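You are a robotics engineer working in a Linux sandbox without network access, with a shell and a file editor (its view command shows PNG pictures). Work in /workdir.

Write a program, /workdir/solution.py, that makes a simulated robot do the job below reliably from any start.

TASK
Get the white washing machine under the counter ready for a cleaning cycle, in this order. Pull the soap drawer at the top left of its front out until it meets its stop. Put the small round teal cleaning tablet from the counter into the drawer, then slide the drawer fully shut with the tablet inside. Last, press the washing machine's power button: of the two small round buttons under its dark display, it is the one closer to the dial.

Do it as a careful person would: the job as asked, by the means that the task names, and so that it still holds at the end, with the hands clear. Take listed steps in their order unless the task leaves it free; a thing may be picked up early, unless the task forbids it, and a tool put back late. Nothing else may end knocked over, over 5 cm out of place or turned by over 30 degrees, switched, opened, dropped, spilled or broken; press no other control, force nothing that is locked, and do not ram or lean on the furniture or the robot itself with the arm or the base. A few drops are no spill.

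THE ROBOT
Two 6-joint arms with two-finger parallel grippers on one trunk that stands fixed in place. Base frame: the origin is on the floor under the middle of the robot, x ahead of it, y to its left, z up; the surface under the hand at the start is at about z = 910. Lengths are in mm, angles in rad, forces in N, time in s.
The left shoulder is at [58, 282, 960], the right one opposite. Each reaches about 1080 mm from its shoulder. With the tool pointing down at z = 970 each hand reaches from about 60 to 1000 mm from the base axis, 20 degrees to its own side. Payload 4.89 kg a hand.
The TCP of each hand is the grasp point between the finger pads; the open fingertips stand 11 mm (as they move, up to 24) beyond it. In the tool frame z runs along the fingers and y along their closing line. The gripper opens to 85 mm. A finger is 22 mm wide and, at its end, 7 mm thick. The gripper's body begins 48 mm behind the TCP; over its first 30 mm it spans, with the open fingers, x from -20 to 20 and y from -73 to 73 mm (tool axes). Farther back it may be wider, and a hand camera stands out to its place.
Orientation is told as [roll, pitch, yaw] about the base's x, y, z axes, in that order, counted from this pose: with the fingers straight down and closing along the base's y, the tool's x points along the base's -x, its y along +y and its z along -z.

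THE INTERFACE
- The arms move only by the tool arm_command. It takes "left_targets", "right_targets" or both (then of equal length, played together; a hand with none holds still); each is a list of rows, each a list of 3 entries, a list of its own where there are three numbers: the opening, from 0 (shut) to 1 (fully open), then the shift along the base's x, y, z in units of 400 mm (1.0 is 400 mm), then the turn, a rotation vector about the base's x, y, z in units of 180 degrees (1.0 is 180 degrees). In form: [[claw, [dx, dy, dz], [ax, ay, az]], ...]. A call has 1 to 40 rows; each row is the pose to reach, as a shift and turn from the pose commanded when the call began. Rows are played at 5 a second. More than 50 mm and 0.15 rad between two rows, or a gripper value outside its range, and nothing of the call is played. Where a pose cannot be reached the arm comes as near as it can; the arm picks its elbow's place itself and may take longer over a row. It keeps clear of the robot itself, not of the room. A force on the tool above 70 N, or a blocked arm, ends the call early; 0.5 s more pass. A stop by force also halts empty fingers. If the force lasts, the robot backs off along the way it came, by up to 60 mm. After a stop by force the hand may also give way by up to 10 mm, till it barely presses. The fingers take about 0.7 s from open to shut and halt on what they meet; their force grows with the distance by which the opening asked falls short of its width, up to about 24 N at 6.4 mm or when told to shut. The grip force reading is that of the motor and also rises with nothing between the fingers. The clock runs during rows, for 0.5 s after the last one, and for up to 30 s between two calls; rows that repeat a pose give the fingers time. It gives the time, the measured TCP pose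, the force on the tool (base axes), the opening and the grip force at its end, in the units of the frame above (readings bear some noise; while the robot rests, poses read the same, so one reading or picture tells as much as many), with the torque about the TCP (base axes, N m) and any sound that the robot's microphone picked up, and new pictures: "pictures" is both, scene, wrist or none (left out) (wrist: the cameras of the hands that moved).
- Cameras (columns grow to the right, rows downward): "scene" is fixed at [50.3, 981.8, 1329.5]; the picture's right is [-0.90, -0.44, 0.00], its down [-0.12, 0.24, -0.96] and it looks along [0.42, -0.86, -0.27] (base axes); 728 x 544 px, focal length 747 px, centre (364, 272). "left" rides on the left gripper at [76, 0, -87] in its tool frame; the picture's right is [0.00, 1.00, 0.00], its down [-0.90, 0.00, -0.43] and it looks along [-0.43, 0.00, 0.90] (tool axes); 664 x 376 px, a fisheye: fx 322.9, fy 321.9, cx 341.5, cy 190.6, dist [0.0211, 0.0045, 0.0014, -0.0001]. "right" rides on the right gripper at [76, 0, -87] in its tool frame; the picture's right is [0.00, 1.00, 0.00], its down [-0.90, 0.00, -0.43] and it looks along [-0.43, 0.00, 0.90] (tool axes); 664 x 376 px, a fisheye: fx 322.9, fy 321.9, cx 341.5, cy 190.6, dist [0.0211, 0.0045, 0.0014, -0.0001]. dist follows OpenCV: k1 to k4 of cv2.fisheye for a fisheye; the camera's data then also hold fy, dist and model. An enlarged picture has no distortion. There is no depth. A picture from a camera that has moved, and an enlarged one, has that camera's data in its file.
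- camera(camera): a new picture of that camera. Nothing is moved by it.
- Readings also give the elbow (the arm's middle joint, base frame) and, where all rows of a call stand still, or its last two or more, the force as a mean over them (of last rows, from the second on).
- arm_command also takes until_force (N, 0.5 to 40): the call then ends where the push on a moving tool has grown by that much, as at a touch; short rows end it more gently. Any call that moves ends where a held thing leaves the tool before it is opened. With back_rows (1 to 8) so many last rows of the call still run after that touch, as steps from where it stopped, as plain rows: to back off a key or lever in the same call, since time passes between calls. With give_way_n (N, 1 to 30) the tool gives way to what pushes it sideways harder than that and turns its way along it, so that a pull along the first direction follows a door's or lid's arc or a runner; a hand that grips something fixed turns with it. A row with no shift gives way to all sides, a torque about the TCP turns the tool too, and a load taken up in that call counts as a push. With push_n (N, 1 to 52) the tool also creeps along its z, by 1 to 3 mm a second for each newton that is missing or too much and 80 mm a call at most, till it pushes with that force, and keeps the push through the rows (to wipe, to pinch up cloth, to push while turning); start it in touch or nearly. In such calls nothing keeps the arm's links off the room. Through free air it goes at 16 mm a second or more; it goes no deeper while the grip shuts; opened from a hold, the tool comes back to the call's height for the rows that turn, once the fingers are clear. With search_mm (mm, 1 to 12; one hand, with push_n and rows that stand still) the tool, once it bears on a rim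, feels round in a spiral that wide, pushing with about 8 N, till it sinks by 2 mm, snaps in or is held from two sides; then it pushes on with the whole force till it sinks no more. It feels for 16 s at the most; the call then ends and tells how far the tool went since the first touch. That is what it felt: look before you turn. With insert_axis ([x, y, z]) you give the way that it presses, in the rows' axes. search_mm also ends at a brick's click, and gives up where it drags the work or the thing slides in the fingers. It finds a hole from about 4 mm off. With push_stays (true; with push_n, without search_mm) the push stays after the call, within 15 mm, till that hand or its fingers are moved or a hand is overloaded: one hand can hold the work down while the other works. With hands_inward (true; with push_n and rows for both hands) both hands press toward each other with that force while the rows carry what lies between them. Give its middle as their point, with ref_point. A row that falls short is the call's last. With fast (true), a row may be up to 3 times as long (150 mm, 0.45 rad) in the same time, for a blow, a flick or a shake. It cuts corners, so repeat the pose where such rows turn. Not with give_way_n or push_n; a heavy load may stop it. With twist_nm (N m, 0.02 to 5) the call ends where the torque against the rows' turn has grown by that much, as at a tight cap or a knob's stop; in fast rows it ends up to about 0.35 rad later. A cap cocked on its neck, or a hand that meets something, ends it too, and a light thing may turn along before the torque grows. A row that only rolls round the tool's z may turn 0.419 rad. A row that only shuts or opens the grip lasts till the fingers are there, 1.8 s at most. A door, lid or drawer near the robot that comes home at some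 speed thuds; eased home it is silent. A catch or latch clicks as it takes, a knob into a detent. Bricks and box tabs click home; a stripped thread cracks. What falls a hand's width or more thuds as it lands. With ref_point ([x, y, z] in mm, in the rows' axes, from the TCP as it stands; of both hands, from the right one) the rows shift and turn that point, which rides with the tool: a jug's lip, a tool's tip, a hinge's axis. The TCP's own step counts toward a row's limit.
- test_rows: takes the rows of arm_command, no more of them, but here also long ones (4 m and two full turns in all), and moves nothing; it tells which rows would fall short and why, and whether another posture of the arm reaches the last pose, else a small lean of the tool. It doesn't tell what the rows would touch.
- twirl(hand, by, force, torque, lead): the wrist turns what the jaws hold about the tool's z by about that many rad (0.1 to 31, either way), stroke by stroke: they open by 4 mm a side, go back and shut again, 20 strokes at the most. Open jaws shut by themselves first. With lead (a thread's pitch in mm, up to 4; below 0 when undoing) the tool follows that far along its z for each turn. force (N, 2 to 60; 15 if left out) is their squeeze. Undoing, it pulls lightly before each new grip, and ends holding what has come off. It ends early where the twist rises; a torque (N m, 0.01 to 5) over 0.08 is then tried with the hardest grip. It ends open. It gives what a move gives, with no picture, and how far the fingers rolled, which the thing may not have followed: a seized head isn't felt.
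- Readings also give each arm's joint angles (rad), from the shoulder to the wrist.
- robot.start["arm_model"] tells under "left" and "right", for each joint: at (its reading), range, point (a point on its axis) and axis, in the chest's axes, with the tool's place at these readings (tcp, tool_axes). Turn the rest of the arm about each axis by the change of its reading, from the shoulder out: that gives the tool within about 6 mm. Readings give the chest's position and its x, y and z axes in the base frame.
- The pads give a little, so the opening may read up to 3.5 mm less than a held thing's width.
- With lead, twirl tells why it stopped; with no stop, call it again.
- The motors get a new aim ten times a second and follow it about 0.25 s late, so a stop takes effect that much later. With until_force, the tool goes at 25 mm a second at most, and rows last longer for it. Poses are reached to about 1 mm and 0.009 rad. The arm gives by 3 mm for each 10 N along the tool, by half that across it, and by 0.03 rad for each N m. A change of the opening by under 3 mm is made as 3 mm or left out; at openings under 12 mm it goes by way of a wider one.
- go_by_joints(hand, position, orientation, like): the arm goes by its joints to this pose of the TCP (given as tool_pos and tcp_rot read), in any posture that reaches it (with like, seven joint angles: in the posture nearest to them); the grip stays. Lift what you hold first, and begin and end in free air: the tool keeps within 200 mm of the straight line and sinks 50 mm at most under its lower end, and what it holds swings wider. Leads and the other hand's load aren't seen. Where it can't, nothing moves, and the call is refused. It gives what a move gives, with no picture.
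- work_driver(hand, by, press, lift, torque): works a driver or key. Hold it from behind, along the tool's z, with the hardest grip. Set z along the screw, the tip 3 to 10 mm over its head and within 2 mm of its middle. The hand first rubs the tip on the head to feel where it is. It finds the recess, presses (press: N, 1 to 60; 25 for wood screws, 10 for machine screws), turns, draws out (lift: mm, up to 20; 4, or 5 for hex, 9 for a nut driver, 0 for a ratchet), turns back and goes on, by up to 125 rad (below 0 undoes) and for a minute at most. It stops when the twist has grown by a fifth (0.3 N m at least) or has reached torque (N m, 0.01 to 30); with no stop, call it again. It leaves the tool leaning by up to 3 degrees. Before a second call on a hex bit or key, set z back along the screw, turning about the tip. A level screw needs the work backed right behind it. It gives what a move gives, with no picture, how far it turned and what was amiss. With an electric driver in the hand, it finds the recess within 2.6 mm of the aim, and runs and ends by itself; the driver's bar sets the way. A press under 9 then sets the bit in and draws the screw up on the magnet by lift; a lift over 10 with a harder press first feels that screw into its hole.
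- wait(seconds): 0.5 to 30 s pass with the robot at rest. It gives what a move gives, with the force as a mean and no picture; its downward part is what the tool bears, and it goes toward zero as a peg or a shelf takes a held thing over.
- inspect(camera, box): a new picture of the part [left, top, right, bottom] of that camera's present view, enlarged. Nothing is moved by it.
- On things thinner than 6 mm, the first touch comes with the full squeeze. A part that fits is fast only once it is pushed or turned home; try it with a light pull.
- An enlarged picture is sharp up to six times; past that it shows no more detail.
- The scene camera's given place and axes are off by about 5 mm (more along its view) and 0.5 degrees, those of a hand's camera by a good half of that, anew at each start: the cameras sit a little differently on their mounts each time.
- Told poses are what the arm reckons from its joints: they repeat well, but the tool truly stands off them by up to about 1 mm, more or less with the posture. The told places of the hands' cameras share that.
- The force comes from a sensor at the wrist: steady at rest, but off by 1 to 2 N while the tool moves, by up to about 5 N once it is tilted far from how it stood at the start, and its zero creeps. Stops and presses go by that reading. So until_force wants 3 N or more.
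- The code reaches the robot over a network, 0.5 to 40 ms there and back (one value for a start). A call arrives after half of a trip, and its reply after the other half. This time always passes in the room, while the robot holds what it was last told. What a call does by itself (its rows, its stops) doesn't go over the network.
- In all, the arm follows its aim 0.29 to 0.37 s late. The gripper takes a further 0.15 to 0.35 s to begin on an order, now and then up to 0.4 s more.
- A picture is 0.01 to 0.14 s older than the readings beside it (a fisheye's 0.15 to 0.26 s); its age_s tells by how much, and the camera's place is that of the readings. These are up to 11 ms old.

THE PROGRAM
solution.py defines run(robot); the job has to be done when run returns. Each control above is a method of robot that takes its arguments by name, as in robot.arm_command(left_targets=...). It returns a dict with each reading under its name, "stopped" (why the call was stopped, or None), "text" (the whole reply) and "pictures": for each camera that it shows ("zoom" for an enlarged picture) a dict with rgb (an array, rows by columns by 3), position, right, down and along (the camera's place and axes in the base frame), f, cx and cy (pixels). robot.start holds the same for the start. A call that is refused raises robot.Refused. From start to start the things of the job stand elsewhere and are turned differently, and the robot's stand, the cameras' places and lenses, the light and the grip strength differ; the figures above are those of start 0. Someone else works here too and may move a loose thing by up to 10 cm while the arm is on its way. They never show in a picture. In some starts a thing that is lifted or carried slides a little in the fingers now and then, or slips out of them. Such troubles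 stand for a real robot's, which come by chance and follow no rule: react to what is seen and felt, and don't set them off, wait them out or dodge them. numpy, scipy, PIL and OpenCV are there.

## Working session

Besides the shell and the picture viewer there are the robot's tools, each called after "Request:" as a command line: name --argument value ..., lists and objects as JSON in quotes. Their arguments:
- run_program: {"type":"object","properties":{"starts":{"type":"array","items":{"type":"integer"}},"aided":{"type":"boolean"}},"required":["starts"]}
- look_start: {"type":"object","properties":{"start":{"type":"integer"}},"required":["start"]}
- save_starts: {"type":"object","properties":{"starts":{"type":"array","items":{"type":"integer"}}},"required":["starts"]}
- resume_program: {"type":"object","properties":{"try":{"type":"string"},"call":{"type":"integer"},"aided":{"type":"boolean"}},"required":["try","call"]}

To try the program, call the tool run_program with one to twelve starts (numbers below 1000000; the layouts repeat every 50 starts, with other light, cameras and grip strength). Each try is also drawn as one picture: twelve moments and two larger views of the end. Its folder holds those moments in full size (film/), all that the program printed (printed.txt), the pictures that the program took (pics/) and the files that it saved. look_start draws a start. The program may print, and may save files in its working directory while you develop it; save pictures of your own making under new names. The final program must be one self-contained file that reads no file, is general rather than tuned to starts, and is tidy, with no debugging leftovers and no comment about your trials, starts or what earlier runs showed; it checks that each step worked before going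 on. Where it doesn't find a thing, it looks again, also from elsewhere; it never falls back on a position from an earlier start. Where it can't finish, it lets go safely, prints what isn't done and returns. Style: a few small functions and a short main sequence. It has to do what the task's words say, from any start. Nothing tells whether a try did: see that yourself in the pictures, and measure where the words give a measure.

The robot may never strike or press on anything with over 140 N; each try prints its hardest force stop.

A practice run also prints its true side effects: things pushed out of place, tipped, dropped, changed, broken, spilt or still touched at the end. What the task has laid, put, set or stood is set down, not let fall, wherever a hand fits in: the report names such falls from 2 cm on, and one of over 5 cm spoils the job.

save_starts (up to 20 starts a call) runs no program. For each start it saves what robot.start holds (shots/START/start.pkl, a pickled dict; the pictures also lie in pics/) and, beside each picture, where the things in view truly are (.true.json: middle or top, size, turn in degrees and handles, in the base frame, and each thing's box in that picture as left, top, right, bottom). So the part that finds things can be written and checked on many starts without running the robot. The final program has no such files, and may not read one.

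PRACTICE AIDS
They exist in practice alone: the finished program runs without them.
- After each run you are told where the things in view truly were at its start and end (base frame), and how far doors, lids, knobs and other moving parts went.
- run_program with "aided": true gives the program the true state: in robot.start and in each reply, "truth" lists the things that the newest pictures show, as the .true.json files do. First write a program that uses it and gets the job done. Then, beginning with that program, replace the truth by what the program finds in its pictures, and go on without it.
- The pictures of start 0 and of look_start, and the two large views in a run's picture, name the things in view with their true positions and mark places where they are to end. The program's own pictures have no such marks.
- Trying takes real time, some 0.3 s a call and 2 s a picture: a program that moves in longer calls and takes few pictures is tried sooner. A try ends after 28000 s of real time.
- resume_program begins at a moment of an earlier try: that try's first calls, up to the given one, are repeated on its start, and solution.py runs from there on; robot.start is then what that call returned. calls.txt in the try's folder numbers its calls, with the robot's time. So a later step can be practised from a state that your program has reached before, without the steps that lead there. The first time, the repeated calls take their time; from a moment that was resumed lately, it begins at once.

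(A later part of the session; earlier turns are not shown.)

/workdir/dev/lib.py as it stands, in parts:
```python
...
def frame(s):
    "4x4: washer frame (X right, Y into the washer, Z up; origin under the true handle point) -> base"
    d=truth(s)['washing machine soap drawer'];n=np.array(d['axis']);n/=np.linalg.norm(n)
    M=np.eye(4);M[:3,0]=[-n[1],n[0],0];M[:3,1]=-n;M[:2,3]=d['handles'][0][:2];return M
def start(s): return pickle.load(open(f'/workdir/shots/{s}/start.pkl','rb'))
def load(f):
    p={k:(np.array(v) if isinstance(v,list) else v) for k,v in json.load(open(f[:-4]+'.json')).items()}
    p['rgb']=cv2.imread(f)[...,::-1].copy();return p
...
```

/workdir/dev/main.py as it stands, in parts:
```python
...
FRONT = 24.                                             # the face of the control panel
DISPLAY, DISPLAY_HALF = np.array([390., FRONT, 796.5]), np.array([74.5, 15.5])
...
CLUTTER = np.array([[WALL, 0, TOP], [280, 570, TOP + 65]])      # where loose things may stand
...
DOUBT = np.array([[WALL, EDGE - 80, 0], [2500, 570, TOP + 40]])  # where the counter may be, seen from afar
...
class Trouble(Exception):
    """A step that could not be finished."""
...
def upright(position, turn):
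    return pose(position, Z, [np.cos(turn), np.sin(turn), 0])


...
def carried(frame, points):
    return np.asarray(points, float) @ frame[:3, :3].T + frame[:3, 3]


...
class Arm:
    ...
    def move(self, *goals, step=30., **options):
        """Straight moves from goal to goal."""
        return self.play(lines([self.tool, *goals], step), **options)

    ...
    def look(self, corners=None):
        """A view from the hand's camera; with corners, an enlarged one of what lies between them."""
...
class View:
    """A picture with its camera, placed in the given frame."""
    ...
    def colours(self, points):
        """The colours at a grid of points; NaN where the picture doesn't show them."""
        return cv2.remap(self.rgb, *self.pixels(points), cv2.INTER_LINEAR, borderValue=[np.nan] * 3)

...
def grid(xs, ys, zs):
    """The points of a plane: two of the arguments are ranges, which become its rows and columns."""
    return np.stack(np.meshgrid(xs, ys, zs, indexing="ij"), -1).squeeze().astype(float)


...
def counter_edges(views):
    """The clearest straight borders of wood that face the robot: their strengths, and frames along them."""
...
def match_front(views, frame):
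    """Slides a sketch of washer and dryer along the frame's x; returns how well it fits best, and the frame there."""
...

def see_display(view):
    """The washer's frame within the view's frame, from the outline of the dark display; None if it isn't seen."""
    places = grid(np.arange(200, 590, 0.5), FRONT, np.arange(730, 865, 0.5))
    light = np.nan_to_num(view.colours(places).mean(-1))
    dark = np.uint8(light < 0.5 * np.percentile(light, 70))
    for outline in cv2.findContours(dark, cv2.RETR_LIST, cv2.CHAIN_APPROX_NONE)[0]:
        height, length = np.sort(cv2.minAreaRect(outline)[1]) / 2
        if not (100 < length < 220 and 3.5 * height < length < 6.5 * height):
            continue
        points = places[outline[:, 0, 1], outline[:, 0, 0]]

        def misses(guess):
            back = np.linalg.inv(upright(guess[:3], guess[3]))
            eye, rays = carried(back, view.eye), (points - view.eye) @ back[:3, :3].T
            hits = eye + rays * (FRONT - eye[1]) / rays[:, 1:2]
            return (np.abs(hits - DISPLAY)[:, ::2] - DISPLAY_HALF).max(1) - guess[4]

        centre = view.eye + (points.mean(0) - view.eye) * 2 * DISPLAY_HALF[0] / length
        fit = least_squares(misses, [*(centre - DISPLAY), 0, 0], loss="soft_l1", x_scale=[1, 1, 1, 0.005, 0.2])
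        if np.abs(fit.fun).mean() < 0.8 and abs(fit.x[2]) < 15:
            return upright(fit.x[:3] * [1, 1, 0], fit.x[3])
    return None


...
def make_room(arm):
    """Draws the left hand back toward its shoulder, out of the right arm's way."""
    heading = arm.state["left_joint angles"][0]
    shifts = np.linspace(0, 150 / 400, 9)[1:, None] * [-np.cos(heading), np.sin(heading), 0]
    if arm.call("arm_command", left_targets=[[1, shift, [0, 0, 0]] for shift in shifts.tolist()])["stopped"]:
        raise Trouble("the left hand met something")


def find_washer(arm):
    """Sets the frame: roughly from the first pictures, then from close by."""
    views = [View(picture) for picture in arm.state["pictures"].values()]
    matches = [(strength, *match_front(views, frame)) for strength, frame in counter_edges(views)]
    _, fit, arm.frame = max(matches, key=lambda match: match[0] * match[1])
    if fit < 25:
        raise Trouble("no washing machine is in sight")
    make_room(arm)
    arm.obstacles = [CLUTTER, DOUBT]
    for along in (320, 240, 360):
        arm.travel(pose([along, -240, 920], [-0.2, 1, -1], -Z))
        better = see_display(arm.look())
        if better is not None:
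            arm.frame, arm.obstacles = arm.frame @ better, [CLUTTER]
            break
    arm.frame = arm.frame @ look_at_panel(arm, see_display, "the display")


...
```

View /workdir/runs/022_start374/film.png

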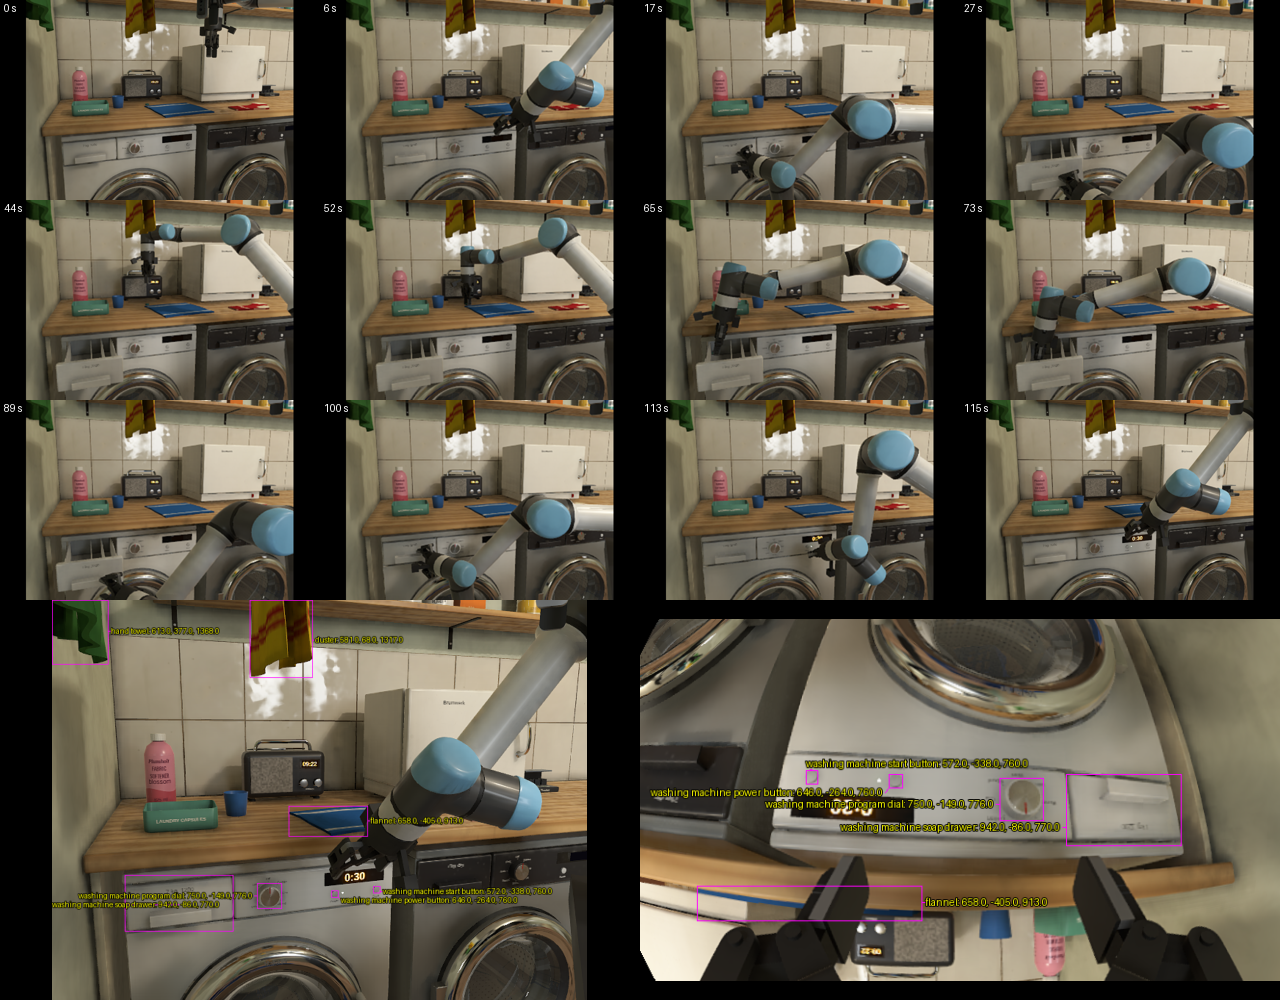

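Request:
run_program --starts '[371,388,339,336,346,316]'

```text
start 371: the program ran to its end; ended at 139 s after 66 calls; force stops 0; side effects: none; picture: runs/023_start371/film.png
truly, at the start (base frame, mm): washing machine soap drawer middle [978.0, -50.0, 770.0], slid to 0.0 (shut 0.0, open 200.0); cleaning tablet middle [827.0, -169.0, 913.0], turned -70.0 degrees; washing machine power button middle [681.0, -229.0, 760.0], slid to -0.0 (shut 0.0, open 2.0); duster middle [616.0, 104.0, 1317.0], its own corners [[532.0, 164.0, 1228.0], [663.0, 32.0, 1233.0], [700.0, 56.0, 1221.0], [560.0, 174.0, 1228.0]], 18% lying open; flannel middle [693.0, -369.0, 913.0], its own corners [[669.0, -180.0, 913.0], [509.0, -386.0, 913.0], [715.0, -550.0, 913.0], [874.0, -344.0, 913.0]], 100% lying open; washing machine start button middle [607.0, -303.0, 760.0], slid to -0.0 (shut 0.0, open 2.0); hand towel middle [648.0, 413.0, 1368.0], its own corners [[522.0, 520.0, 1238.0], [741.0, 306.0, 1215.0], [773.0, 304.0, 1243.0], [550.0, 524.0, 1219.0]], 11% lying open
truly, at the end (base frame, mm): washing machine soap drawer middle [978.0, -50.0, 770.0], slid to 0.0 (shut 0.0, open 200.0); washing machine power button middle [681.0, -229.0, 760.0], slid to -0.0 (shut 0.0, open 2.0); washing machine program dial middle [785.0, -113.0, 776.0], turned to 0.0 degrees (shut 0.0, open 315.0); washing machine start button middle [607.0, -303.0, 760.0], slid to -0.0 (shut 0.0, open 2.0); flannel middle [693.0, -369.0, 913.0], its own corners [[669.0, -180.0, 913.0], [509.0, -386.0, 913.0], [715.0, -550.0, 913.0], [874.0, -344.0, 913.0]], 100% lying open; duster middle [616.0, 104.0, 1317.0], its own corners [[532.0, 164.0, 1228.0], [663.0, 32.0, 1233.0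], [700.0, 56.0, 1221.0], [560.0, 174.0, 1228.0]], 18% lying open
truly, parts that move: washing machine soap drawer slides from 0 (shut) to 200 (open) mm: 0 at the start, 0 to 200 on the way, 0 at the end; washing machine power button slides from 0 (shut) to 2 (open) mm: -0 at the start, -0 to 1.5 on the way, -0 at the end; washing machine start button slides from 0 (shut) to 2 (open) mm: -0 at the start, -0 to -0 on the way, -0 at the end; washing machine program dial turns from 0 (shut) to 315 (open) degrees: 0 at the start, 0 to 0 on the way, 0 at the end; washing machine door turns from 0 (shut) to 130 (open) degrees: 0 at the start, 0 to 0 on the way, 0 at the end; radio volume knob turns from 0 (shut) to 270 (open) degrees: 0 at the start, 0 to 0 on the way, 0 at the end; radio tuning knob turns from 0 (shut) to 270 (open) degrees: 0 at the start, 0 to 0 on the way, 0 at the end; tumble dryer water tank slides from 0 (shut) to 200 (open) mm: 0 at the start, 0 to 0 on the way, 0 at the end
The tablet is in the shut drawer and the washing machine is switched on.

start 388: the program ran to its end; ended at 198 s after 74 calls; force stops 0; side effects: none; picture: runs/023_start388/film.png
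truly, at the start (base frame, mm): washing machine soap drawer middle [1013.0, -86.0, 770.0], slid to 0.0 (shut 0.0, open 200.0); cleaning tablet middle [1091.0, -273.0, 913.0], turned 75.0 degrees; washing machine power button middle [717.0, -264.0, 760.0], slid to -0.0 (shut 0.0, open 2.0); baby bib middle [446.0, 274.0, 1356.0], its own corners [[385.0, 314.0, 1318.0], [482.0, 221.0, 1310.0], [516.0, 231.0, 1343.0], [405.0, 339.0, 1333.0]], 25% lying open; duster middle [651.0, 68.0, 1317.0], its own corners [[568.0, 129.0, 1228.0], [698.0, -3.0, 1233.0], [735.0, 21.0, 1221.0], [595.0, 139.0, 1228.0]], 18% lying open; hand towel middle [683.0, 377.0, 1368.0], its own corners [[557.0, 485.0, 1238.0], [776.0, 270.0, 1215.0], [808.0, 268.0, 1243.0], [585.0, 489.0, 1219.0]], 11% lying open; wool sock middle [420.0, 468.0, 1393.0], its own corners [[366.0, 505.0, 1379.0], [466.0, 416.0, 1323.0], [456.0, 456.0, 1364.0], [406.0, 507.0, 1354.0]], 24% lying open; flannel middle [729.0, -405.0, 913.0], its own corners [[704.0, -216.0, 913.0], [544.0, -421.0, 913.0], [750.0, -585.0, 913.0], [910.0, -379.0, 913.0]], 100% lying open
truly, at the end (base frame, mm): washing machine soap drawer middle [1013.0, -86.0, 770.0], slid to -0.0 (shut 0.0, open 200.0); washing machine power button middle [717.0, -264.0, 760.0], slid to -0.0 (shut 0.0, open 2.0); baby bib middle [446.0, 274.0, 1356.0], its own corners [[385.0, 314.0, 1318.0], [482.0, 221.0, 1310.0], [516.0, 231.0, 1343.0], [405.0, 339.0, 1333.0]], 26% lying open; washing machine program dial middle [821.0, -149.0, 776.0], turned to 0.0 degrees (shut 0.0, open 315.0); washing machine start button middle [643.0, -338.0, 760.0], slid to -0.0 (shut 0.0, open 2.0); wool sock middle [420.0, 468.0, 1393.0], its own corners [[366.0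, 505.0, 1379.0], [466.0, 416.0, 1323.0], [456.0, 456.0, 1364.0], [406.0, 507.0, 1354.0]], 24% lying open; flannel middle [729.0, -405.0, 913.0], its own corners [[704.0, -216.0, 913.0], [544.0, -421.0, 913.0], [750.0, -585.0, 913.0], [910.0, -379.0, 913.0]], 100% lying open; duster middle [651.0, 68.0, 1317.0], its own corners [[568.0, 129.0, 1228.0], [698.0, -3.0, 1233.0], [735.0, 21.0, 1221.0], [595.0, 139.0, 1228.0]], 18% lying open; hand towel middle [683.0, 377.0, 1368.0], its own corners [[557.0, 485.0, 1238.0], [776.0, 270.0, 1215.0], [808.0, 268.0, 1243.0], [585.0, 489.0, 1219.0]], 11% lying open
truly, parts that move: washing machine soap drawer slides from 0 (shut) to 200 (open) mm: 0 at the start, 0 to 200 on the way, -0 at the end; washing machine power button slides from 0 (shut) to 2 (open) mm: -0 at the start, -0 to 1.3 on the way, -0 at the end; washing machine program dial turns from 0 (shut) to 315 (open) degrees: 0 at the start, 0 to 0 on the way, 0 at the end; washing machine start button slides from 0 (shut) to 2 (open) mm: -0 at the start, -0 to -0 on the way, -0 at the end; washing machine door turns from 0 (shut) to 130 (open) degrees: 0 at the start, 0 to 0 on the way, 0 at the end; radio volume knob turns from 0 (shut) to 270 (open) degrees: 0 at the start, 0 to 0 on the way, 0 at the end; radio tuning knob turns from 0 (shut) to 270 (open) degrees: 0 at the start, 0 to 0 on the way, 0 at the end; tumble dryer water tank slides from 0 (shut) to 200 (open) mm: 0 at the start, 0 to 0 on the way, 0 at the end
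The tablet is in the shut drawer and the washing machine is switched on.

start 339: the program ran to its end; ended at 112 s after 51 calls; force stops 0; side effects: none; picture: runs/023_start339/film.png
truly, at the start (base frame, mm): washing machine soap drawer middle [978.0, -50.0, 770.0], slid to 0.0 (shut 0.0, open 200.0); cleaning tablet middle [899.0, -168.0, 913.0], turned 136.0 degrees; washing machine power button middle [681.0, -229.0, 760.0], slid to -0.0 (shut 0.0, open 2.0); baby bib middle [410.0, 309.0, 1356.0], its own corners [[350.0, 349.0, 1318.0], [447.0, 256.0, 1310.0], [481.0, 266.0, 1343.0], [370.0, 375.0, 1333.0]], 25% lying open; duster middle [616.0, 104.0, 1317.0], its own corners [[532.0, 164.0, 1228.0], [663.0, 32.0, 1233.0], [700.0, 56.0, 1221.0], [560.0, 174.0, 1228.0]], 18% lying open; flannel middle [693.0, -369.0, 913.0], its own corners [[669.0, -180.0, 913.0], [509.0, -386.0, 913.0], [715.0, -550.0, 913.0], [874.0, -344.0, 913.0]], 100% lying open; hand towel middle [648.0, 413.0, 1368.0], its own corners [[522.0, 520.0, 1238.0], [741.0, 306.0, 1215.0], [773.0, 304.0, 1243.0], [550.0, 524.0, 1219.0]], 11% lying open
truly, at the end (base frame, mm): washing machine soap drawer middle [978.0, -50.0, 770.0], slid to 0.0 (shut 0.0, open 200.0); washing machine power button middle [681.0, -229.0, 760.0], slid to -0.0 (shut 0.0, open 2.0); baby bib middle [410.0, 309.0, 1356.0], its own corners [[350.0, 349.0, 1318.0], [447.0, 256.0, 1310.0], [481.0, 266.0, 1343.0], [370.0, 375.0, 1333.0]], 25% lying open; washing machine program dial middle [785.0, -113.0, 776.0], turned to 0.0 degrees (shut 0.0, open 315.0); washing machine start button middle [607.0, -303.0, 760.0], slid to -0.0 (shut 0.0, open 2.0); flannel middle [693.0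, -369.0, 913.0], its own corners [[669.0, -180.0, 913.0], [509.0, -386.0, 913.0], [715.0, -550.0, 913.0], [874.0, -344.0, 913.0]], 100% lying open; duster middle [616.0, 104.0, 1317.0], its own corners [[532.0, 164.0, 1228.0], [663.0, 32.0, 1233.0], [700.0, 56.0, 1221.0], [560.0, 174.0, 1228.0]], 18% lying open
truly, parts that move: washing machine soap drawer slides from 0 (shut) to 200 (open) mm: 0 at the start, 0 to 200 on the way, 0 at the end; washing machine power button slides from 0 (shut) to 2 (open) mm: -0 at the start, -0 to 0.9 on the way, -0 at the end; washing machine program dial turns from 0 (shut) to 315 (open) degrees: 0 at the start, 0 to 0 on the way, 0 at the end; washing machine start button slides from 0 (shut) to 2 (open) mm: -0 at the start, -0 to -0 on the way, -0 at the end; washing machine door turns from 0 (shut) to 130 (open) degrees: 0 at the start, 0 to 0 on the way, 0 at the end; radio volume knob turns from 0 (shut) to 270 (open) degrees: 0 at the start, 0 to 0 on the way, 0 at the end; radio tuning knob turns from 0 (shut) to 270 (open) degrees: 0 at the start, 0 to 0 on the way, 0 at the end; tumble dryer water tank slides from 0 (shut) to 200 (open) mm: 0 at the start, 0 to 0 on the way, 0 at the end
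The tablet is in the shut drawer and the washing machine is switched on.

start 336: the program ran to its end; ended at 114 s after 50 calls; force stops 0; side effects: none; picture: runs/023_start336/film.png
truly, at the start (base frame, mm): washing machine soap drawer middle [907.0, -121.0, 770.0], slid to 0.0 (shut 0.0, open 200.0); cleaning tablet middle [989.0, -151.0, 913.0], turned -59.0 degrees; washing machine power button middle [611.0, -299.0, 760.0], slid to -0.0 (shut 0.0, open 2.0); duster middle [545.0, 33.0, 1317.0], its own corners [[462.0, 93.0, 1228.0], [592.0, -39.0, 1233.0], [629.0, -15.0, 1221.0], [489.0, 103.0, 1228.0]], 18% lying open; baby bib middle [339.0, 239.0, 1356.0], its own corners [[279.0, 278.0, 1318.0], [376.0, 185.0, 1310.0], [410.0, 195.0, 1343.0], [299.0, 304.0, 1333.0]], 25% lying open; flannel middle [623.0, -440.0, 913.0], its own corners [[598.0, -251.0, 913.0], [438.0, -457.0, 913.0], [644.0, -620.0, 913.0], [804.0, -415.0, 913.0]], 100% lying open; hand towel middle [577.0, 342.0, 1368.0], its own corners [[451.0, 450.0, 1238.0], [670.0, 235.0, 1215.0], [702.0, 233.0, 1243.0], [479.0, 454.0, 1219.0]], 11% lying open; wool sock middle [314.0, 432.0, 1393.0], its own corners [[259.0, 470.0, 1379.0], [360.0, 381.0, 1323.0], [350.0, 421.0, 1364.0], [300.0, 472.0, 1354.0]], 24% lying open; washing machine start button middle [537.0, -374.0, 760.0], slid to -0.0 (shut 0.0, open 2.0); washing machine program dial middle [715.0, -184.0, 776.0], turned to 0.0 degrees (shut 0.0, open 315.0)
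truly, at the end (base frame, mm): washing machine soap drawer middle [907.0, -121.0, 770.0], slid to -0.0 (shut 0.0, open 200.0); cleaning tablet middle [955.0, -94.0, 744.0], turned -30.0 degrees; washing machine power button middle [611.0, -299.0, 760.0], slid to -0.0 (shut 0.0, open 2.0); baby bib middle [339.0, 239.0, 1356.0], its own corners [[279.0, 278.0, 1318.0], [376.0, 185.0, 1310.0], [410.0, 195.0, 1343.0], [299.0, 304.0, 1333.0]], 25% lying open; washing machine program dial middle [715.0, -184.0, 776.0], turned to 0.0 degrees (shut 0.0, open 315.0); washing machine start button middle [537.0, -374.0, 760.0], slid to -0.0 (shut 0.0, open 2.0); wool sock middle [314.0, 432.0, 1393.0], its own corners [[259.0, 470.0, 1379.0], [360.0, 381.0, 1323.0], [350.0, 421.0, 1364.0], [300.0, 472.0, 1354.0]], 24% lying open; duster middle [545.0, 33.0, 1317.0], its own corners [[462.0, 93.0, 1228.0], [592.0, -39.0, 1233.0], [629.0, -15.0, 1221.0], [489.0, 103.0, 1228.0]], 18% lying open; flannel middle [623.0, -440.0, 913.0], its own corners [[598.0, -251.0, 913.0], [438.0, -457.0, 913.0], [644.0, -620.0, 913.0], [804.0, -415.0, 913.0]], 100% lying open; hand towel middle [577.0, 342.0, 1368.0], its own corners [[451.0, 450.0, 1238.0], [670.0, 235.0, 1215.0], [702.0, 233.0, 1243.0], [479.0, 454.0, 1219.0]], 11% lying open
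truly, parts that move: washing machine soap drawer slides from 0 (shut) to 200 (open) mm: 0 at the start, 0 to 200 on the way, -0 at the end; washing machine power button slides from 0 (shut) to 2 (open) mm: -0 at the start, -0 to 1.1 on the way, -0 at the end; washing machine start button slides from 0 (shut) to 2 (open) mm: -0 at the start, -0 to -0 on the way, -0 at the end; washing machine program dial turns from 0 (shut) to 315 (open) degrees: 0 at the start, 0 to 0 on the way, 0 at the end; washing machine door turns from 0 (shut) to 130 (open) degrees: 0 at the start, 0 to 0 on the way, 0 at the end; radio volume knob turns from 0 (shut) to 270 (open) degrees: 0 at the start, 0 to 0 on the way, 0 at the end; radio tuning knob turns from 0 (shut) to 270 (open) degrees: 0 at the start, 0 to 0 on the way, 0 at the end; tumble dryer water tank slides from 0 (shut) to 200 (open) mm: 0 at the start, 0 to 0 on the way, 0 at the end
The tablet is in the shut drawer and the washing machine is switched on.

start 346: the program ran to its end; ended at 116 s after 51 calls; force stops 0; side effects: none; picture: runs/023_start346/film.png
truly, at the start (base frame, mm): washing machine soap drawer middle [907.0, -121.0, 770.0], slid to 0.0 (shut 0.0, open 200.0); cleaning tablet middle [800.0, -317.0, 913.0], turned 155.0 degrees; washing machine power button middle [611.0, -300.0, 760.0], slid to -0.0 (shut 0.0, open 2.0); flannel middle [622.0, -440.0, 913.0], its own corners [[598.0, -251.0, 913.0], [438.0, -457.0, 913.0], [644.0, -621.0, 913.0], [803.0, -415.0, 913.0]], 100% lying open; radio volume knob middle [876.0, -624.0, 966.0], turned to 0.0 degrees (shut 0.0, open 270.0); dosing cup middle [833.0, -253.0, 940.0], turned -135.0 degrees; washing machine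 start button middle [536.0, -374.0, 760.0], slid to -0.0 (shut 0.0, open 2.0); radio middle [949.0, -624.0, 1006.0], turned -135.0 degrees; towel warmer door middle [415.0, -798.0, 1109.0], turned to 0.0 degrees (shut 0.0, open 110.0); tumble dryer water tank middle [429.0, -559.0, 768.0], slid to 0.0 (shut 0.0, open 200.0); baby bib middle [340.0, 239.0, 1356.0], its own corners [[279.0, 278.0, 1318.0], [376.0, 185.0, 1310.0], [410.0, 195.0, 1343.0], [299.0, 303.0, 1333.0]], 25% lying open; wool sock middle [296.0, -683.0, 913.0], its own corners [[208.0, -690.0, 913.0], [281.0, -809.0, 913.0], [403.0, -603.0, 913.0], [353.0, -551.0, 913.0]], 100% lying open; washing machine program dial middle [715.0, -184.0, 776.0], turned to 0.0 degrees (shut 0.0, open 315.0)
truly, at the end (base frame, mm): washing machine soap drawer middle [907.0, -121.0, 770.0], slid to -0.0 (shut 0.0, open 200.0); cleaning tablet middle [960.0, -89.0, 744.0], turned 135.0 degrees; washing machine power button middle [611.0, -300.0, 760.0], slid to -0.0 (shut 0.0, open 2.0); washing machine program dial middle [715.0, -184.0, 776.0], turned to 0.0 degrees (shut 0.0, open 315.0); washing machine start button middle [536.0, -374.0, 760.0], slid to -0.0 (shut 0.0, open 2.0); flannel middle [622.0, -440.0, 913.0], its own corners [[598.0, -251.0, 913.0], [438.0, -457.0, 913.0], [644.0, -621.0, 913.0], [803.0, -415.0, 913.0]], 100% lying open; dosing cup middle [833.0, -253.0, 940.0], turned -135.0 degrees; capsule tub middle [865.0, -81.0, 935.0], turned -136.0 degrees; baby bib middle [340.0, 239.0, 1356.0], its own corners [[279.0, 278.0, 1318.0], [376.0, 185.0, 1310.0], [410.0, 195.0, 1343.0], [299.0, 303.0, 1333.0]], 25% lying open; duster middle [545.0, 33.0, 1317.0], its own corners [[462.0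, 93.0, 1228.0], [592.0, -39.0, 1233.0], [629.0, -15.0, 1221.0], [489.0, 103.0, 1228.0]], 18% lying open
truly, parts that move: washing machine soap drawer slides from 0 (shut) to 200 (open) mm: 0 at the start, 0 to 200 on the way, -0 at the end; washing machine power button slides from 0 (shut) to 2 (open) mm: -0 at the start, -0 to 1.8 on the way, -0 at the end; radio volume knob turns from 0 (shut) to 270 (open) degrees: 0 at the start, 0 to 0 on the way, 0 at the end; washing machine start button slides from 0 (shut) to 2 (open) mm: -0 at the start, -0 to -0 on the way, -0 at the end; towel warmer door turns from 0 (shut) to 110 (open) degrees: 0 at the start, 0 to 0 on the way, 0 at the end; tumble dryer water tank slides from 0 (shut) to 200 (open) mm: 0 at the start, 0 to 0 on the way, 0 at the end; washing machine program dial turns from 0 (shut) to 315 (open) degrees: 0 at the start, 0 to 0 on the way, 0 at the end; washing machine door turns from 0 (shut) to 130 (open) degrees: 0 at the start, 0 to 0 on the way, 0 at the end
The tablet is in the shut drawer and the washing machine is switched on.

start 316: the program ran to its end; ended at 114 s after 53 calls; force stops 0; side effects: none; picture: runs/023_start316/film.png
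truly, at the start (base frame, mm): washing machine soap drawer middle [907.0, -121.0, 770.0], slid to 0.0 (shut 0.0, open 200.0); cleaning tablet middle [960.0, -329.0, 913.0], turned -6.0 degrees; washing machine power button middle [611.0, -300.0, 760.0], slid to -0.0 (shut 0.0, open 2.0); flannel middle [622.0, -440.0, 913.0], its own corners [[598.0, -251.0, 913.0], [438.0, -457.0, 913.0], [644.0, -621.0, 913.0], [803.0, -415.0, 913.0]], 100% lying open; baby bib middle [340.0, 239.0, 1356.0], its own corners [[279.0, 278.0, 1318.0], [376.0, 185.0, 1310.0], [410.0, 195.0, 1343.0], [299.0, 303.0, 1333.0]], 25% lying open; dosing cup middle [863.0, -339.0, 940.0], turned -135.0 degrees; duster middle [545.0, 33.0, 1317.0], its own corners [[462.0, 93.0, 1228.0], [592.0, -39.0, 1233.0], [629.0, -15.0, 1221.0], [489.0, 103.0, 1228.0]], 18% lying open; washing machine start button middle [536.0, -374.0, 760.0], slid to -0.0 (shut 0.0, open 2.0)
truly, at the end (base frame, mm): washing machine soap drawer middle [907.0, -121.0, 770.0], slid to -0.0 (shut 0.0, open 200.0); washing machine power button middle [611.0, -300.0, 760.0], slid to -0.0 (shut 0.0, open 2.0); washing machine program dial middle [715.0, -184.0, 776.0], turned to 0.0 degrees (shut 0.0, open 315.0); washing machine start button middle [536.0, -374.0, 760.0], slid to -0.0 (shut 0.0, open 2.0); flannel middle [622.0, -440.0, 913.0], its own corners [[598.0, -251.0, 913.0], [438.0, -457.0, 913.0], [644.0, -621.0, 913.0], [803.0, -415.0, 913.0]], 100% lying open; baby bib middle [340.0, 239.0, 1356.0], its own corners [[279.0, 278.0, 1318.0], [376.0, 185.0, 1310.0], [410.0, 195.0, 1343.0], [299.0, 303.0, 1333.0]], 25% lying open; capsule tub middle [892.0, -169.0, 935.0], turned -135.0 degrees; laundry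 pod middle [897.0, -125.0, 924.0], turned -135.0 degrees; duster middle [545.0, 33.0, 1317.0], its own corners [[462.0, 93.0, 1228.0], [592.0, -39.0, 1233.0], [629.0, -15.0, 1221.0], [489.0, 103.0, 1228.0]], 18% lying open
truly, parts that move: washing machine soap drawer slides from 0 (shut) to 200 (open) mm: 0 at the start, 0 to 200 on the way, -0 at the end; washing machine power button slides from 0 (shut) to 2 (open) mm: -0 at the start, -0 to 1 on the way, -0 at the end; washing machine start button slides from 0 (shut) to 2 (open) mm: -0 at the start, -0 to -0 on the way, -0 at the end; washing machine program dial turns from 0 (shut) to 315 (open) degrees: 0 at the start, 0 to 0 on the way, 0 at the end; washing machine door turns from 0 (shut) to 130 (open) degrees: 0 at the start, 0 to 0 on the way, 0 at the end; radio volume knob turns from 0 (shut) to 270 (open) degrees: 0 at the start, 0 to 0 on the way, 0 at the end; radio tuning knob turns from 0 (shut) to 270 (open) degrees: 0 at the start, 0 to 0 on the way, 0 at the end; tumble dryer water tank slides from 0 (shut) to 200 (open) mm: 0 at the start, 0 to 0 on the way, 0 at the end
The tablet is in the shut drawer and the washing machine is switched on.
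```

```bash
cd /workdir/dev && python3 sm.py 023; grep -hE "leant|hardest|blocked|short" ../runs/023*/log.txt | cut -c1-250; grep -ho " g[0-9.]*" ../runs/023*/log.txt | tr -d '\n'
```

```text
316 take@42,-3,758 open@44,-209,756 err(3.3,-0.1,0.1°) t(110,284) t(110,285) g[lean 8 h 150 el 0.57] t(111,285) come@113,283,934 t(111,285) via3 lay_@-48,-81,768 t(-54,-85) shut@42,-3,757:click btn[341.0, 761.5] pres@340,-6,762:click | The tablet is in the shut draw
336 take@4,1,-3 open@41,-210,756 err(0.6,0.4,0.0°) t(-33,181) t(-34,182) g[lean 24 h 160 el 0.62] t(-34,181) come@-28,179,935 t(-34,181) via0 lay_@-48,-81,771 t(-49,-84) shut@42,-4,758:click btn[341.5, 760.5] pres@340,-6,761:click | The tablet is in the shut draw
339 take@42,-10,758 open@46,-209,758 err(-5.6,1.1,-0.1°) t(149,136) t(149,138) g[lean 8 h 172 el 0.73] t(148,138) come@151,138,936 t(150,138) via0 t(-58,-75) shut@42,-3,759:click btn[340.5, 760.5] pres@338,-4,761:click | The tablet is in the shut draw
346 take@41,-11,759 open@46,-209,755 err(-1.1,0.2,-0.1°) t(221,164) t(222,167) g[lean 0 h 0 el 1.22] t(221,168) come@221,168,932 t(224,169) via1 lay_@-48,-81,768 t(-53,-82) shut@42,-3,759:click btn[340.5, 760.5] pres@339,-4,761:click | The tablet is in the shut draw
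371 take@42,2,758 open@39,-208,756 err(2.3,0.2,0.1°) t- t(191,78) t(193,78) g[lean 0 h 0 el 0.95] t(193,77) come@193,77,932 t(193,78) via0 lay_@76,10,1017:the held thing left the tool t(88,22) t(87,19) g[lean 8 h -159 el 0.68] t(89,20) come@91,21,934 t(89,20) via0 t(-55,-84) shut@42,-3,758:click btn[340.5, 757.5] pres@339,-5,762:click | The tablet is in the shut draw
388 take@42,-9,758 open@42,-210,756 err(0.6,2.1,-0.4°) t(79,288) t(79,291) g- g[lean 16 h -170 el 0.61] s[lean 48 h 160 el 0.62] t(82,292) come@94,287,938 t(110,278) t(107,277) g- g[lean 8 h 180 el 0.69] s[lean 48 h 160 el 0.83] t(106,278) come@119,273,938 t(219,221) t(222,220) g[lean 8 h 172 el 0.67] t(223,221) come@226,220,935 t(224,221) via1 t(-57,-82) shut@42,-4,759:click btn[341.5, 762.0] pres@340,-3,761:click | The tablet is in the shut draw
 g40.7 g35.1 g21.9 g44.8 g25.8 g34.0
```

```bash
cd /workdir/dev && export OMP_NUM_THREADS=1; cat > q11.py <<'E'
from main import *;import lib,glob,re
rows=[]
for d in sorted(glob.glob('../runs/01[5-7]*')+glob.glob('../runs/02[023]*')):
    L=open(d+'/log.txt').read()
    if 'display_lit' not in L: continue
    n=[float(x) for x in re.findall(r'-?\d+\.?\d*',[l for l in L.split('\n') if 'pic' in l and 'frame' in l][-1])];F=upright([n[0],n[1],0],np.radians(n[2]))
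    o=[];ims=[]
    for f in sorted(glob.glob(d+'/pics/*zoom.png'))[-2:]:
        v=View(lib.load(f),F);c=v.colours(grid(DISPLAY[0]+np.arange(-35,35.),FRONT,DISPLAY[2]+np.arange(-9,9.)));l=c.mean(-1)
        o.append(((l>.55).mean().round(2),np.percentile(l,[10,50,95]).round(2).tolist()))
    print(d[-12:],[(float(a),[round(x,2) for x in b]) for a,b in o])
E
python3 q11.py; cat > q12.py <<'E'
from main import *;import lib,glob,multiprocessing as mp
def f(s):
    views=[View(p) for p in lib.start(s)['pictures'].values()]
    m=sorted([(st,*match_front(views,fr)) for st,fr in counter_edges(views)],key=lambda m:-m[0]*m[1]);E=np.linalg.inv(lib.frame(s))@m[0][2]
    return s,m[0][1],m[0][0]*m[0][1]/max(m[1][0]*m[1][1],1e-9) if len(m)>1 else 99,*carried(E,[350,0,0])[:2]-[350,0],np.degrees(np.arctan2(E[1,0],E[0,0]))
if __name__=='__main__':
    R=np.array(mp.Pool().map(f,sorted(int(p.split('/')[-2]) for p in glob.glob('../shots/*/start.pkl'))));np.set_printoptions(suppress=True)
    print(len(R),R.min(0).round(1),R.max(0).round(1));print(R[R[:,1].argsort()[:4]].round(1));print(R[R[:,2].argsort()[:4]].round(1))
E
python3 q12.py
```

```text
015_start100 [(0.0, [0.05, 0.05, 0.11]), (0.39, [0.11, 0.26, 0.99])]
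016_start214 [(0.0, [0.05, 0.05, 0.09]), (0.36, [0.1, 0.27, 1.0])]
016_start222 [(0.0, [0.03, 0.04, 0.07]), (0.33, [0.08, 0.16, 0.94])]
016_start223 [(0.0, [0.02, 0.03, 0.06]), (0.3, [0.08, 0.16, 0.99])]
016_start231 [(0.0, [0.04, 0.04, 0.07]), (0.26, [0.09, 0.16, 0.97])]
016_start290 [(0.0, [0.03, 0.03, 0.07]), (0.35, [0.07, 0.16, 0.92])]
017_start238 [(0.0, [0.03, 0.04, 0.07]), (0.35, [0.09, 0.18, 0.99])]
017_start261 [(0.0, [0.03, 0.04, 0.08]), (0.42, [0.1, 0.34, 1.0])]
017_start280 [(0.0, [0.04, 0.05, 0.07]), (0.34, [0.08, 0.19, 1.0])]
017_start293 [(0.0, [0.03, 0.04, 0.08]), (0.29, [0.08, 0.16, 0.92])]
020_start317 [(0.0, [0.03, 0.03, 0.07]), (0.31, [0.08, 0.16, 0.98])]
020_start330 [(0.0, [0.04, 0.04, 0.08]), (0.33, [0.1, 0.19, 1.0])]
020_start340 [(0.0, [0.03, 0.04, 0.08]), (0.28, [0.07, 0.14, 0.87])]
022_start374 [(0.0, [0.04, 0.05, 0.1]), (0.4, [0.12, 0.29, 1.0])]
023_start316 [(0.0, [0.03, 0.04, 0.06]), (0.34, [0.07, 0.17, 0.9])]
023_start336 [(0.0, [0.04, 0.04, 0.08]), (0.37, [0.08, 0.22, 0.95])]
023_start339 [(0.0, [0.03, 0.03, 0.07]), (0.38, [0.09, 0.25, 0.98])]
023_start346 [(0.0, [0.03, 0.04, 0.08]), (0.38, [0.09, 0.24, 0.94])]
023_start371 [(0.0, [0.04, 0.05, 0.08]), (0.3, [0.09, 0.18, 0.94])]
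023_start388 [(0.0, [0.02, 0.03, 0.07]), (0.33, [0.08, 0.17, 0.96])]
110 [  0.   58.    3.1 -20.  -58.7  -2. ] [240.  259.   32.7  22.   15.5   2. ]
[[ 99.   58.    7.4 -10.   -6.3   0. ]
 [  1.   64.9   4.8   0.4  -5.2   2. ]
 [ 97.   66.    8.8  -2.   -2.3   0. ]
 [ 45.   69.5   6.4 -10.   -2.3   0. ]]
[[ 90.  156.1   3.1 -15.6 -58.7  -2. ]
 [ 78.   72.7   3.2 -10.   -6.3   0. ]
 [ 60.  125.3   3.3  14.    1.7   0. ]
 [140.   98.    4.1  -0.5   7.    1. ]]
```

```bash
cd /workdir/dev && cp main.py main_v3.py && python3 - <<'E'
s=open('main.py').read()
def rep(a,b):
    global s
    assert s.count(a)==1,(a,s.count(a));s=s.replace(a,b)
rep('''def see_display(view):''','''def see_washer(views):
    """The washer's frame, roughly, from the counter's edge and the fronts under it; None if they aren't seen."""
    matches = [(strength, *match_front(views, frame)) for strength, frame in counter_edges(views)]
    _, fit, frame = max(matches, key=lambda match: match[0] * match[1])
    return frame if fit > 25 else None


def see_display(view):''')
a=s.index("    matches = [(strength, *match_front(views, frame)) for strength, frame in counter_edges(views)]\n    _, fit, arm.frame");b=s.index("    for along in (320")
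s=s[:a]+'''    frame = see_washer(views)
    for turn in (1.2, -2.4):
        if frame is None:
            arm.move(arm.tool @ upright([0, 0, 0], turn))
            views.append(arm.look())
            frame = see_washer(views)
    if frame is None:
        raise Trouble("no washing machine is in sight")
    arm.frame, arm.obstacles = frame, [CLUTTER, DOUBT]
    make_room(arm)
'''+s[b:]
open('main.py','w').write(s)
E
awk 'length>120{print FILENAME": "FNR": "length}' main.py; python3 -m pyflakes main.py 2>&1 | head -3; wc -l main.py; sed -n '/^# The steps/,$p' main.py
```

```text
main.py: 435: 121
python3.13: No module named pyflakes
830 main.py
# The steps

def look_at_panel(arm, see, what):
    """Looks at the control panel, from one place after another, until `see` finds its thing."""
    arm.opening = 85.
    for place in ([300, -215, 900], [360, -200, 915], [250, -230, 885]):
        arm.travel(pose(place, [-0.2, 1, -1], -Z))
        found = see(arm.look([[x, FRONT, z] for x in (130, 510) for z in (720, 835)]))
        if found is not None:
            return found
    raise Trouble(f"{what} is not to be seen")


def make_room(arm):
    """Draws the left hand back toward its shoulder, out of the right arm's way."""
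    heading = arm.state["left_joint angles"][0]
    shifts = np.linspace(0, 150 / 400, 9)[1:, None] * [-np.cos(heading), np.sin(heading), 0]
    if arm.call("arm_command", left_targets=[[1, shift, [0, 0, 0]] for shift in shifts.tolist()])["stopped"]:
        raise Trouble("the left hand met something")


def find_washer(arm):
    """Sets the frame: roughly from the first pictures, then from close by."""
    views = [View(picture) for picture in arm.state["pictures"].values()]
    frame = see_washer(views)
    for turn in (1.2, -2.4):
        if frame is None:
            arm.move(arm.tool @ upright([0, 0, 0], turn))
            views.append(arm.look())
            frame = see_washer(views)
    if frame is None:
        raise Trouble("no washing machine is in sight")
    arm.frame, arm.obstacles = frame, [CLUTTER, DOUBT]
    make_room(arm)
    for along in (320, 240, 360):
        arm.travel(pose([along, -240, 920], [-0.2, 1, -1], -Z))
        better = see_display(arm.look())
        if better is not None:
            arm.frame, arm.obstacles = arm.frame @ better, [CLUTTER]
            break
    arm.frame = arm.frame @ look_at_panel(arm, see_display, "the display")


def take_handle(arm):
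    """Feels for the drawer's front with a fingertip and takes the handle; returns the TCP's y at the touch."""
    if not arm.move(at_handle(-20), step=3, until_force=5):
        raise Trouble("the drawer's front is not where it was seen")
    touch = arm.tool[1, 3]
    arm.move(at_handle(HANDLE[1] - touch + 4))
    arm.grip(0)
    if not arm.holds:
        raise Trouble("the fingers did not close on the handle")
    return touch


def open_drawer(arm):
    """Pulls the drawer off its catch, then gently on to its stop."""
    arm.opening = 45.
    arm.travel(at_handle(60))
    arm.move(at_handle(25))
    arm.frame = shifted(arm.frame, (take_handle(arm) - HANDLE[1]) * arm.frame[:3, 1])
    for out, force in ((35, 40), (TRAVEL + 28, 12), (TRAVEL + 28, 20), (TRAVEL + 28, 40)):
        if not arm.holds:
            arm.grip(45)
            take_handle(arm)
        arm.move(shifted(arm.tool, (HANDLE[1] - out - arm.tool[1, 3]) * Y), step=5, until_force=force, give_way_n=5)
        if arm.holds and arm.tool[1, 3] < HANDLE[1] - TRAVEL:
            break
    else:
        raise Trouble("the drawer did not come out to its stop")
    askew = (arm.tool[0, 3] - HANDLE[0]) / TRAVEL      # the runner tells the frame's turn better than the pictures
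    arm.frame = arm.frame @ upright(HANDLE, askew) @ upright(-HANDLE, 0)
    arm.move(shifted(arm.tool, -1.5 * Y))
    arm.grip(45)
    arm.move(shifted(arm.tool, 20 * X - 45 * Y))
    arm.obstacles = [CLUTTER, OPEN_DRAWER]


def find_tablet(arm):
    """Looks over the counter, from one place after another; returns the tablet's place and the views of it."""
    stations = [([110, 280], 240), ([-30, 90], 240), ([400, 200], 240), ([170, 80], 240), ([-30, 280], 200),
                ([260, 340], 200)]
    for station in stations:
        if hover(arm, *station):
            wide = arm.look()
            spot = see_tablet(wide, on_counter())
            if spot is not None and hover(arm, spot, 170):
                close = arm.look()
                spot = see_tablet(close, on_counter(spot, (130, 130)))
                if spot is not None:
                    return spot, [wide, close]
    raise Trouble("the tablet is not to be seen on the counter")


def come_down(arm, way, spot):
    """Goes down a way to the tablet until the fingertips touch; returns the rest of it, None if it failed."""
    arm.travel(way[0])
    seen = see_tablet(arm.look(), on_counter(spot, (45, 45)))
    if seen is None or np.linalg.norm(seen - spot) > 10:
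        return None
    way = shifted(np.array(way), seen - spot)
    if not arm.move(backed(way[1], 12), step=12, until_force=8):
        arm.move(shifted(way[1], 3 * Z), shifted(way[1], -8 * Z), step=1.5, until_force=4)
    if arm.tool[2, 3] > way[1][2, 3] + 6:
        arm.move(way[0], step=12)
        return None
    return shifted(way[1:], (arm.tool[2, 3] - way[1][2, 3]) * Z)


def slide_tablet(arm, spot, room):
    """Slides a tablet that is hemmed in or too far off into the open, under a fingertip."""
    way = plan_slide(arm, spot, room)
    if way is None:
        raise Trouble("the fingers have no room at the tablet")
    arm.opening = 0.
    rest = come_down(arm, way, spot)
    if rest is not None:
        arm.move(*shifted(rest[:2], -3 * Z), step=4)
        arm.move(shifted(rest[1], 6 * Z), way[-1], step=12)


def pick_tablet(arm, spot, way):
    """One try at taking the tablet, given up if it has moved; tells whether it is in the hand."""
    arm.opening = SPREAD
    rest = come_down(arm, way, spot)
    if rest is None:
        return False
    arm.move(shifted(rest[0], 2.5 * Z))
    seen = see_tablet(arm.look(), on_counter(spot, (45, 45)))
    if seen is not None and np.linalg.norm((seen - spot)[:2] - (rest[0] - way[1])[:2, 3]) < 6:
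        arm.grip(0)
    return not arm.move(shifted(arm.tool, 4 * Z), way[0], step=12) and arm.holds


def lay_tablet(arm, way, room):
    """Carries the tablet into the drawer and sets it down; tells whether it is then seen to lie there."""
    for stop in plan_carry(arm, way[0], room):
        arm.travel(stop)
    if not arm.move(*way[1:5], step=25):
        arm.move(*way[5:], step=3, until_force=5)
    if arm.holds and arm.tool[2, 3] < TRAY_FLOOR + TIP + 30:
        arm.move(shifted(arm.tool, 1.5 * Z))
        arm.grip(28)
    arm.move(*[p for p in way[:2:-1] if p[2, 3] > arm.tool[2, 3] + 3], way[2], step=6, until_force=10)
    if arm.holds:
        raise Trouble("the hand did not get down into the drawer")
    for aside in (0, 60, 110):
        arm.move(shifted(way[2], aside * X))
        tray = grid(np.arange(-100, 110.), np.arange(-175, 20.), TRAY_FLOOR + TABLET_HEIGHT / 2)
        if see_tablet(arm.look(), tray) is not None:
            return True
    return False


def load_tablet(arm):
    """Moves the tablet from the counter into the drawer, anew if it was moved or has slipped."""
    way = way_into_tray(arm)
    for _ in range(10):
        try:
            spot, views = find_tablet(arm)
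            room = map_room(views, spot)
            down = plan_grasp(arm, spot, room)
            if down is None:
                slide_tablet(arm, spot, room)
            elif pick_tablet(arm, spot, down) and lay_tablet(arm, way, room):
                return
        except Halted:
            arm.play([arm.tool] * 4)
            if arm.holds:
                raise
    raise Trouble("the tablet could not be brought into the drawer")


def shut_drawer(arm):
    """Pushes the drawer home with a fingertip, as far in as it was felt to be at first."""
    arm.opening = 45.
    arm.travel(at_handle(TRAVEL + 45))
    arm.move(at_handle(TRAVEL + 15))
    for force in (15, 25, 40):
        if arm.move(at_handle(-18), step=6, until_force=force) and arm.tool[1, 3] > HANDLE[1] - 1:
            break
    else:
        raise Trouble("the drawer does not go fully shut")
    arm.move(shifted(arm.tool, 20 * X - 55 * Y))
    arm.obstacles = [CLUTTER]


def press_power(arm):
    """Presses the button with the foremost corner of the shut fingers, harder each time, until the display lights."""
    for force in (8, 20, 38):
        button = look_at_panel(arm, see_power_button, "the power button")
        press = edge_at(pose(button, [-0.19, 0.89, -0.43], -Z), [*button[:2], BUTTON_HEIGHT + 1], Y)
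        arm.opening = 0.
        arm.travel(shifted(press, -50 * Y))
        arm.move(shifted(press, -15 * Y))
        arm.move(shifted(press, 22 * Y), step=1.5, until_force=force)
        arm.move(shifted(press, -50 * Y))
        if look_at_panel(arm, display_lit, "the display"):
            return
    raise Trouble("the display stays dark")


def let_go(arm):
    """Sets down what the hand carries, opens the fingers and draws back."""
    if arm.holds and arm.tool[2, 2] < -0.5:
        arm.move(shifted(arm.tool, (TRAY_FLOOR - arm.tool[2, 3]) * Z), step=4, until_force=5)
    if arm.holds:
        arm.grip(arm.state["right_opening"] + 10)
    arm.move(backed(arm.tool, 40), step=4, until_force=8)


def run(robot):
    arm = Arm(robot)
    steps = [("find the washing machine", find_washer), ("pull the soap drawer out", open_drawer),
             ("put the tablet into the drawer", load_tablet), ("shut the drawer", shut_drawer),
             ("press the power button", press_power)]
    for number, (_, step) in enumerate(steps):
        try:
            step(arm)
        except Trouble as trouble:
            print(f"Stopped, as {trouble}. Not done: {', '.join(name for name, _ in steps[number:])}.")
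            return let_go(arm)
    print("The tablet is in the shut drawer and the washing machine is switched on.")
```

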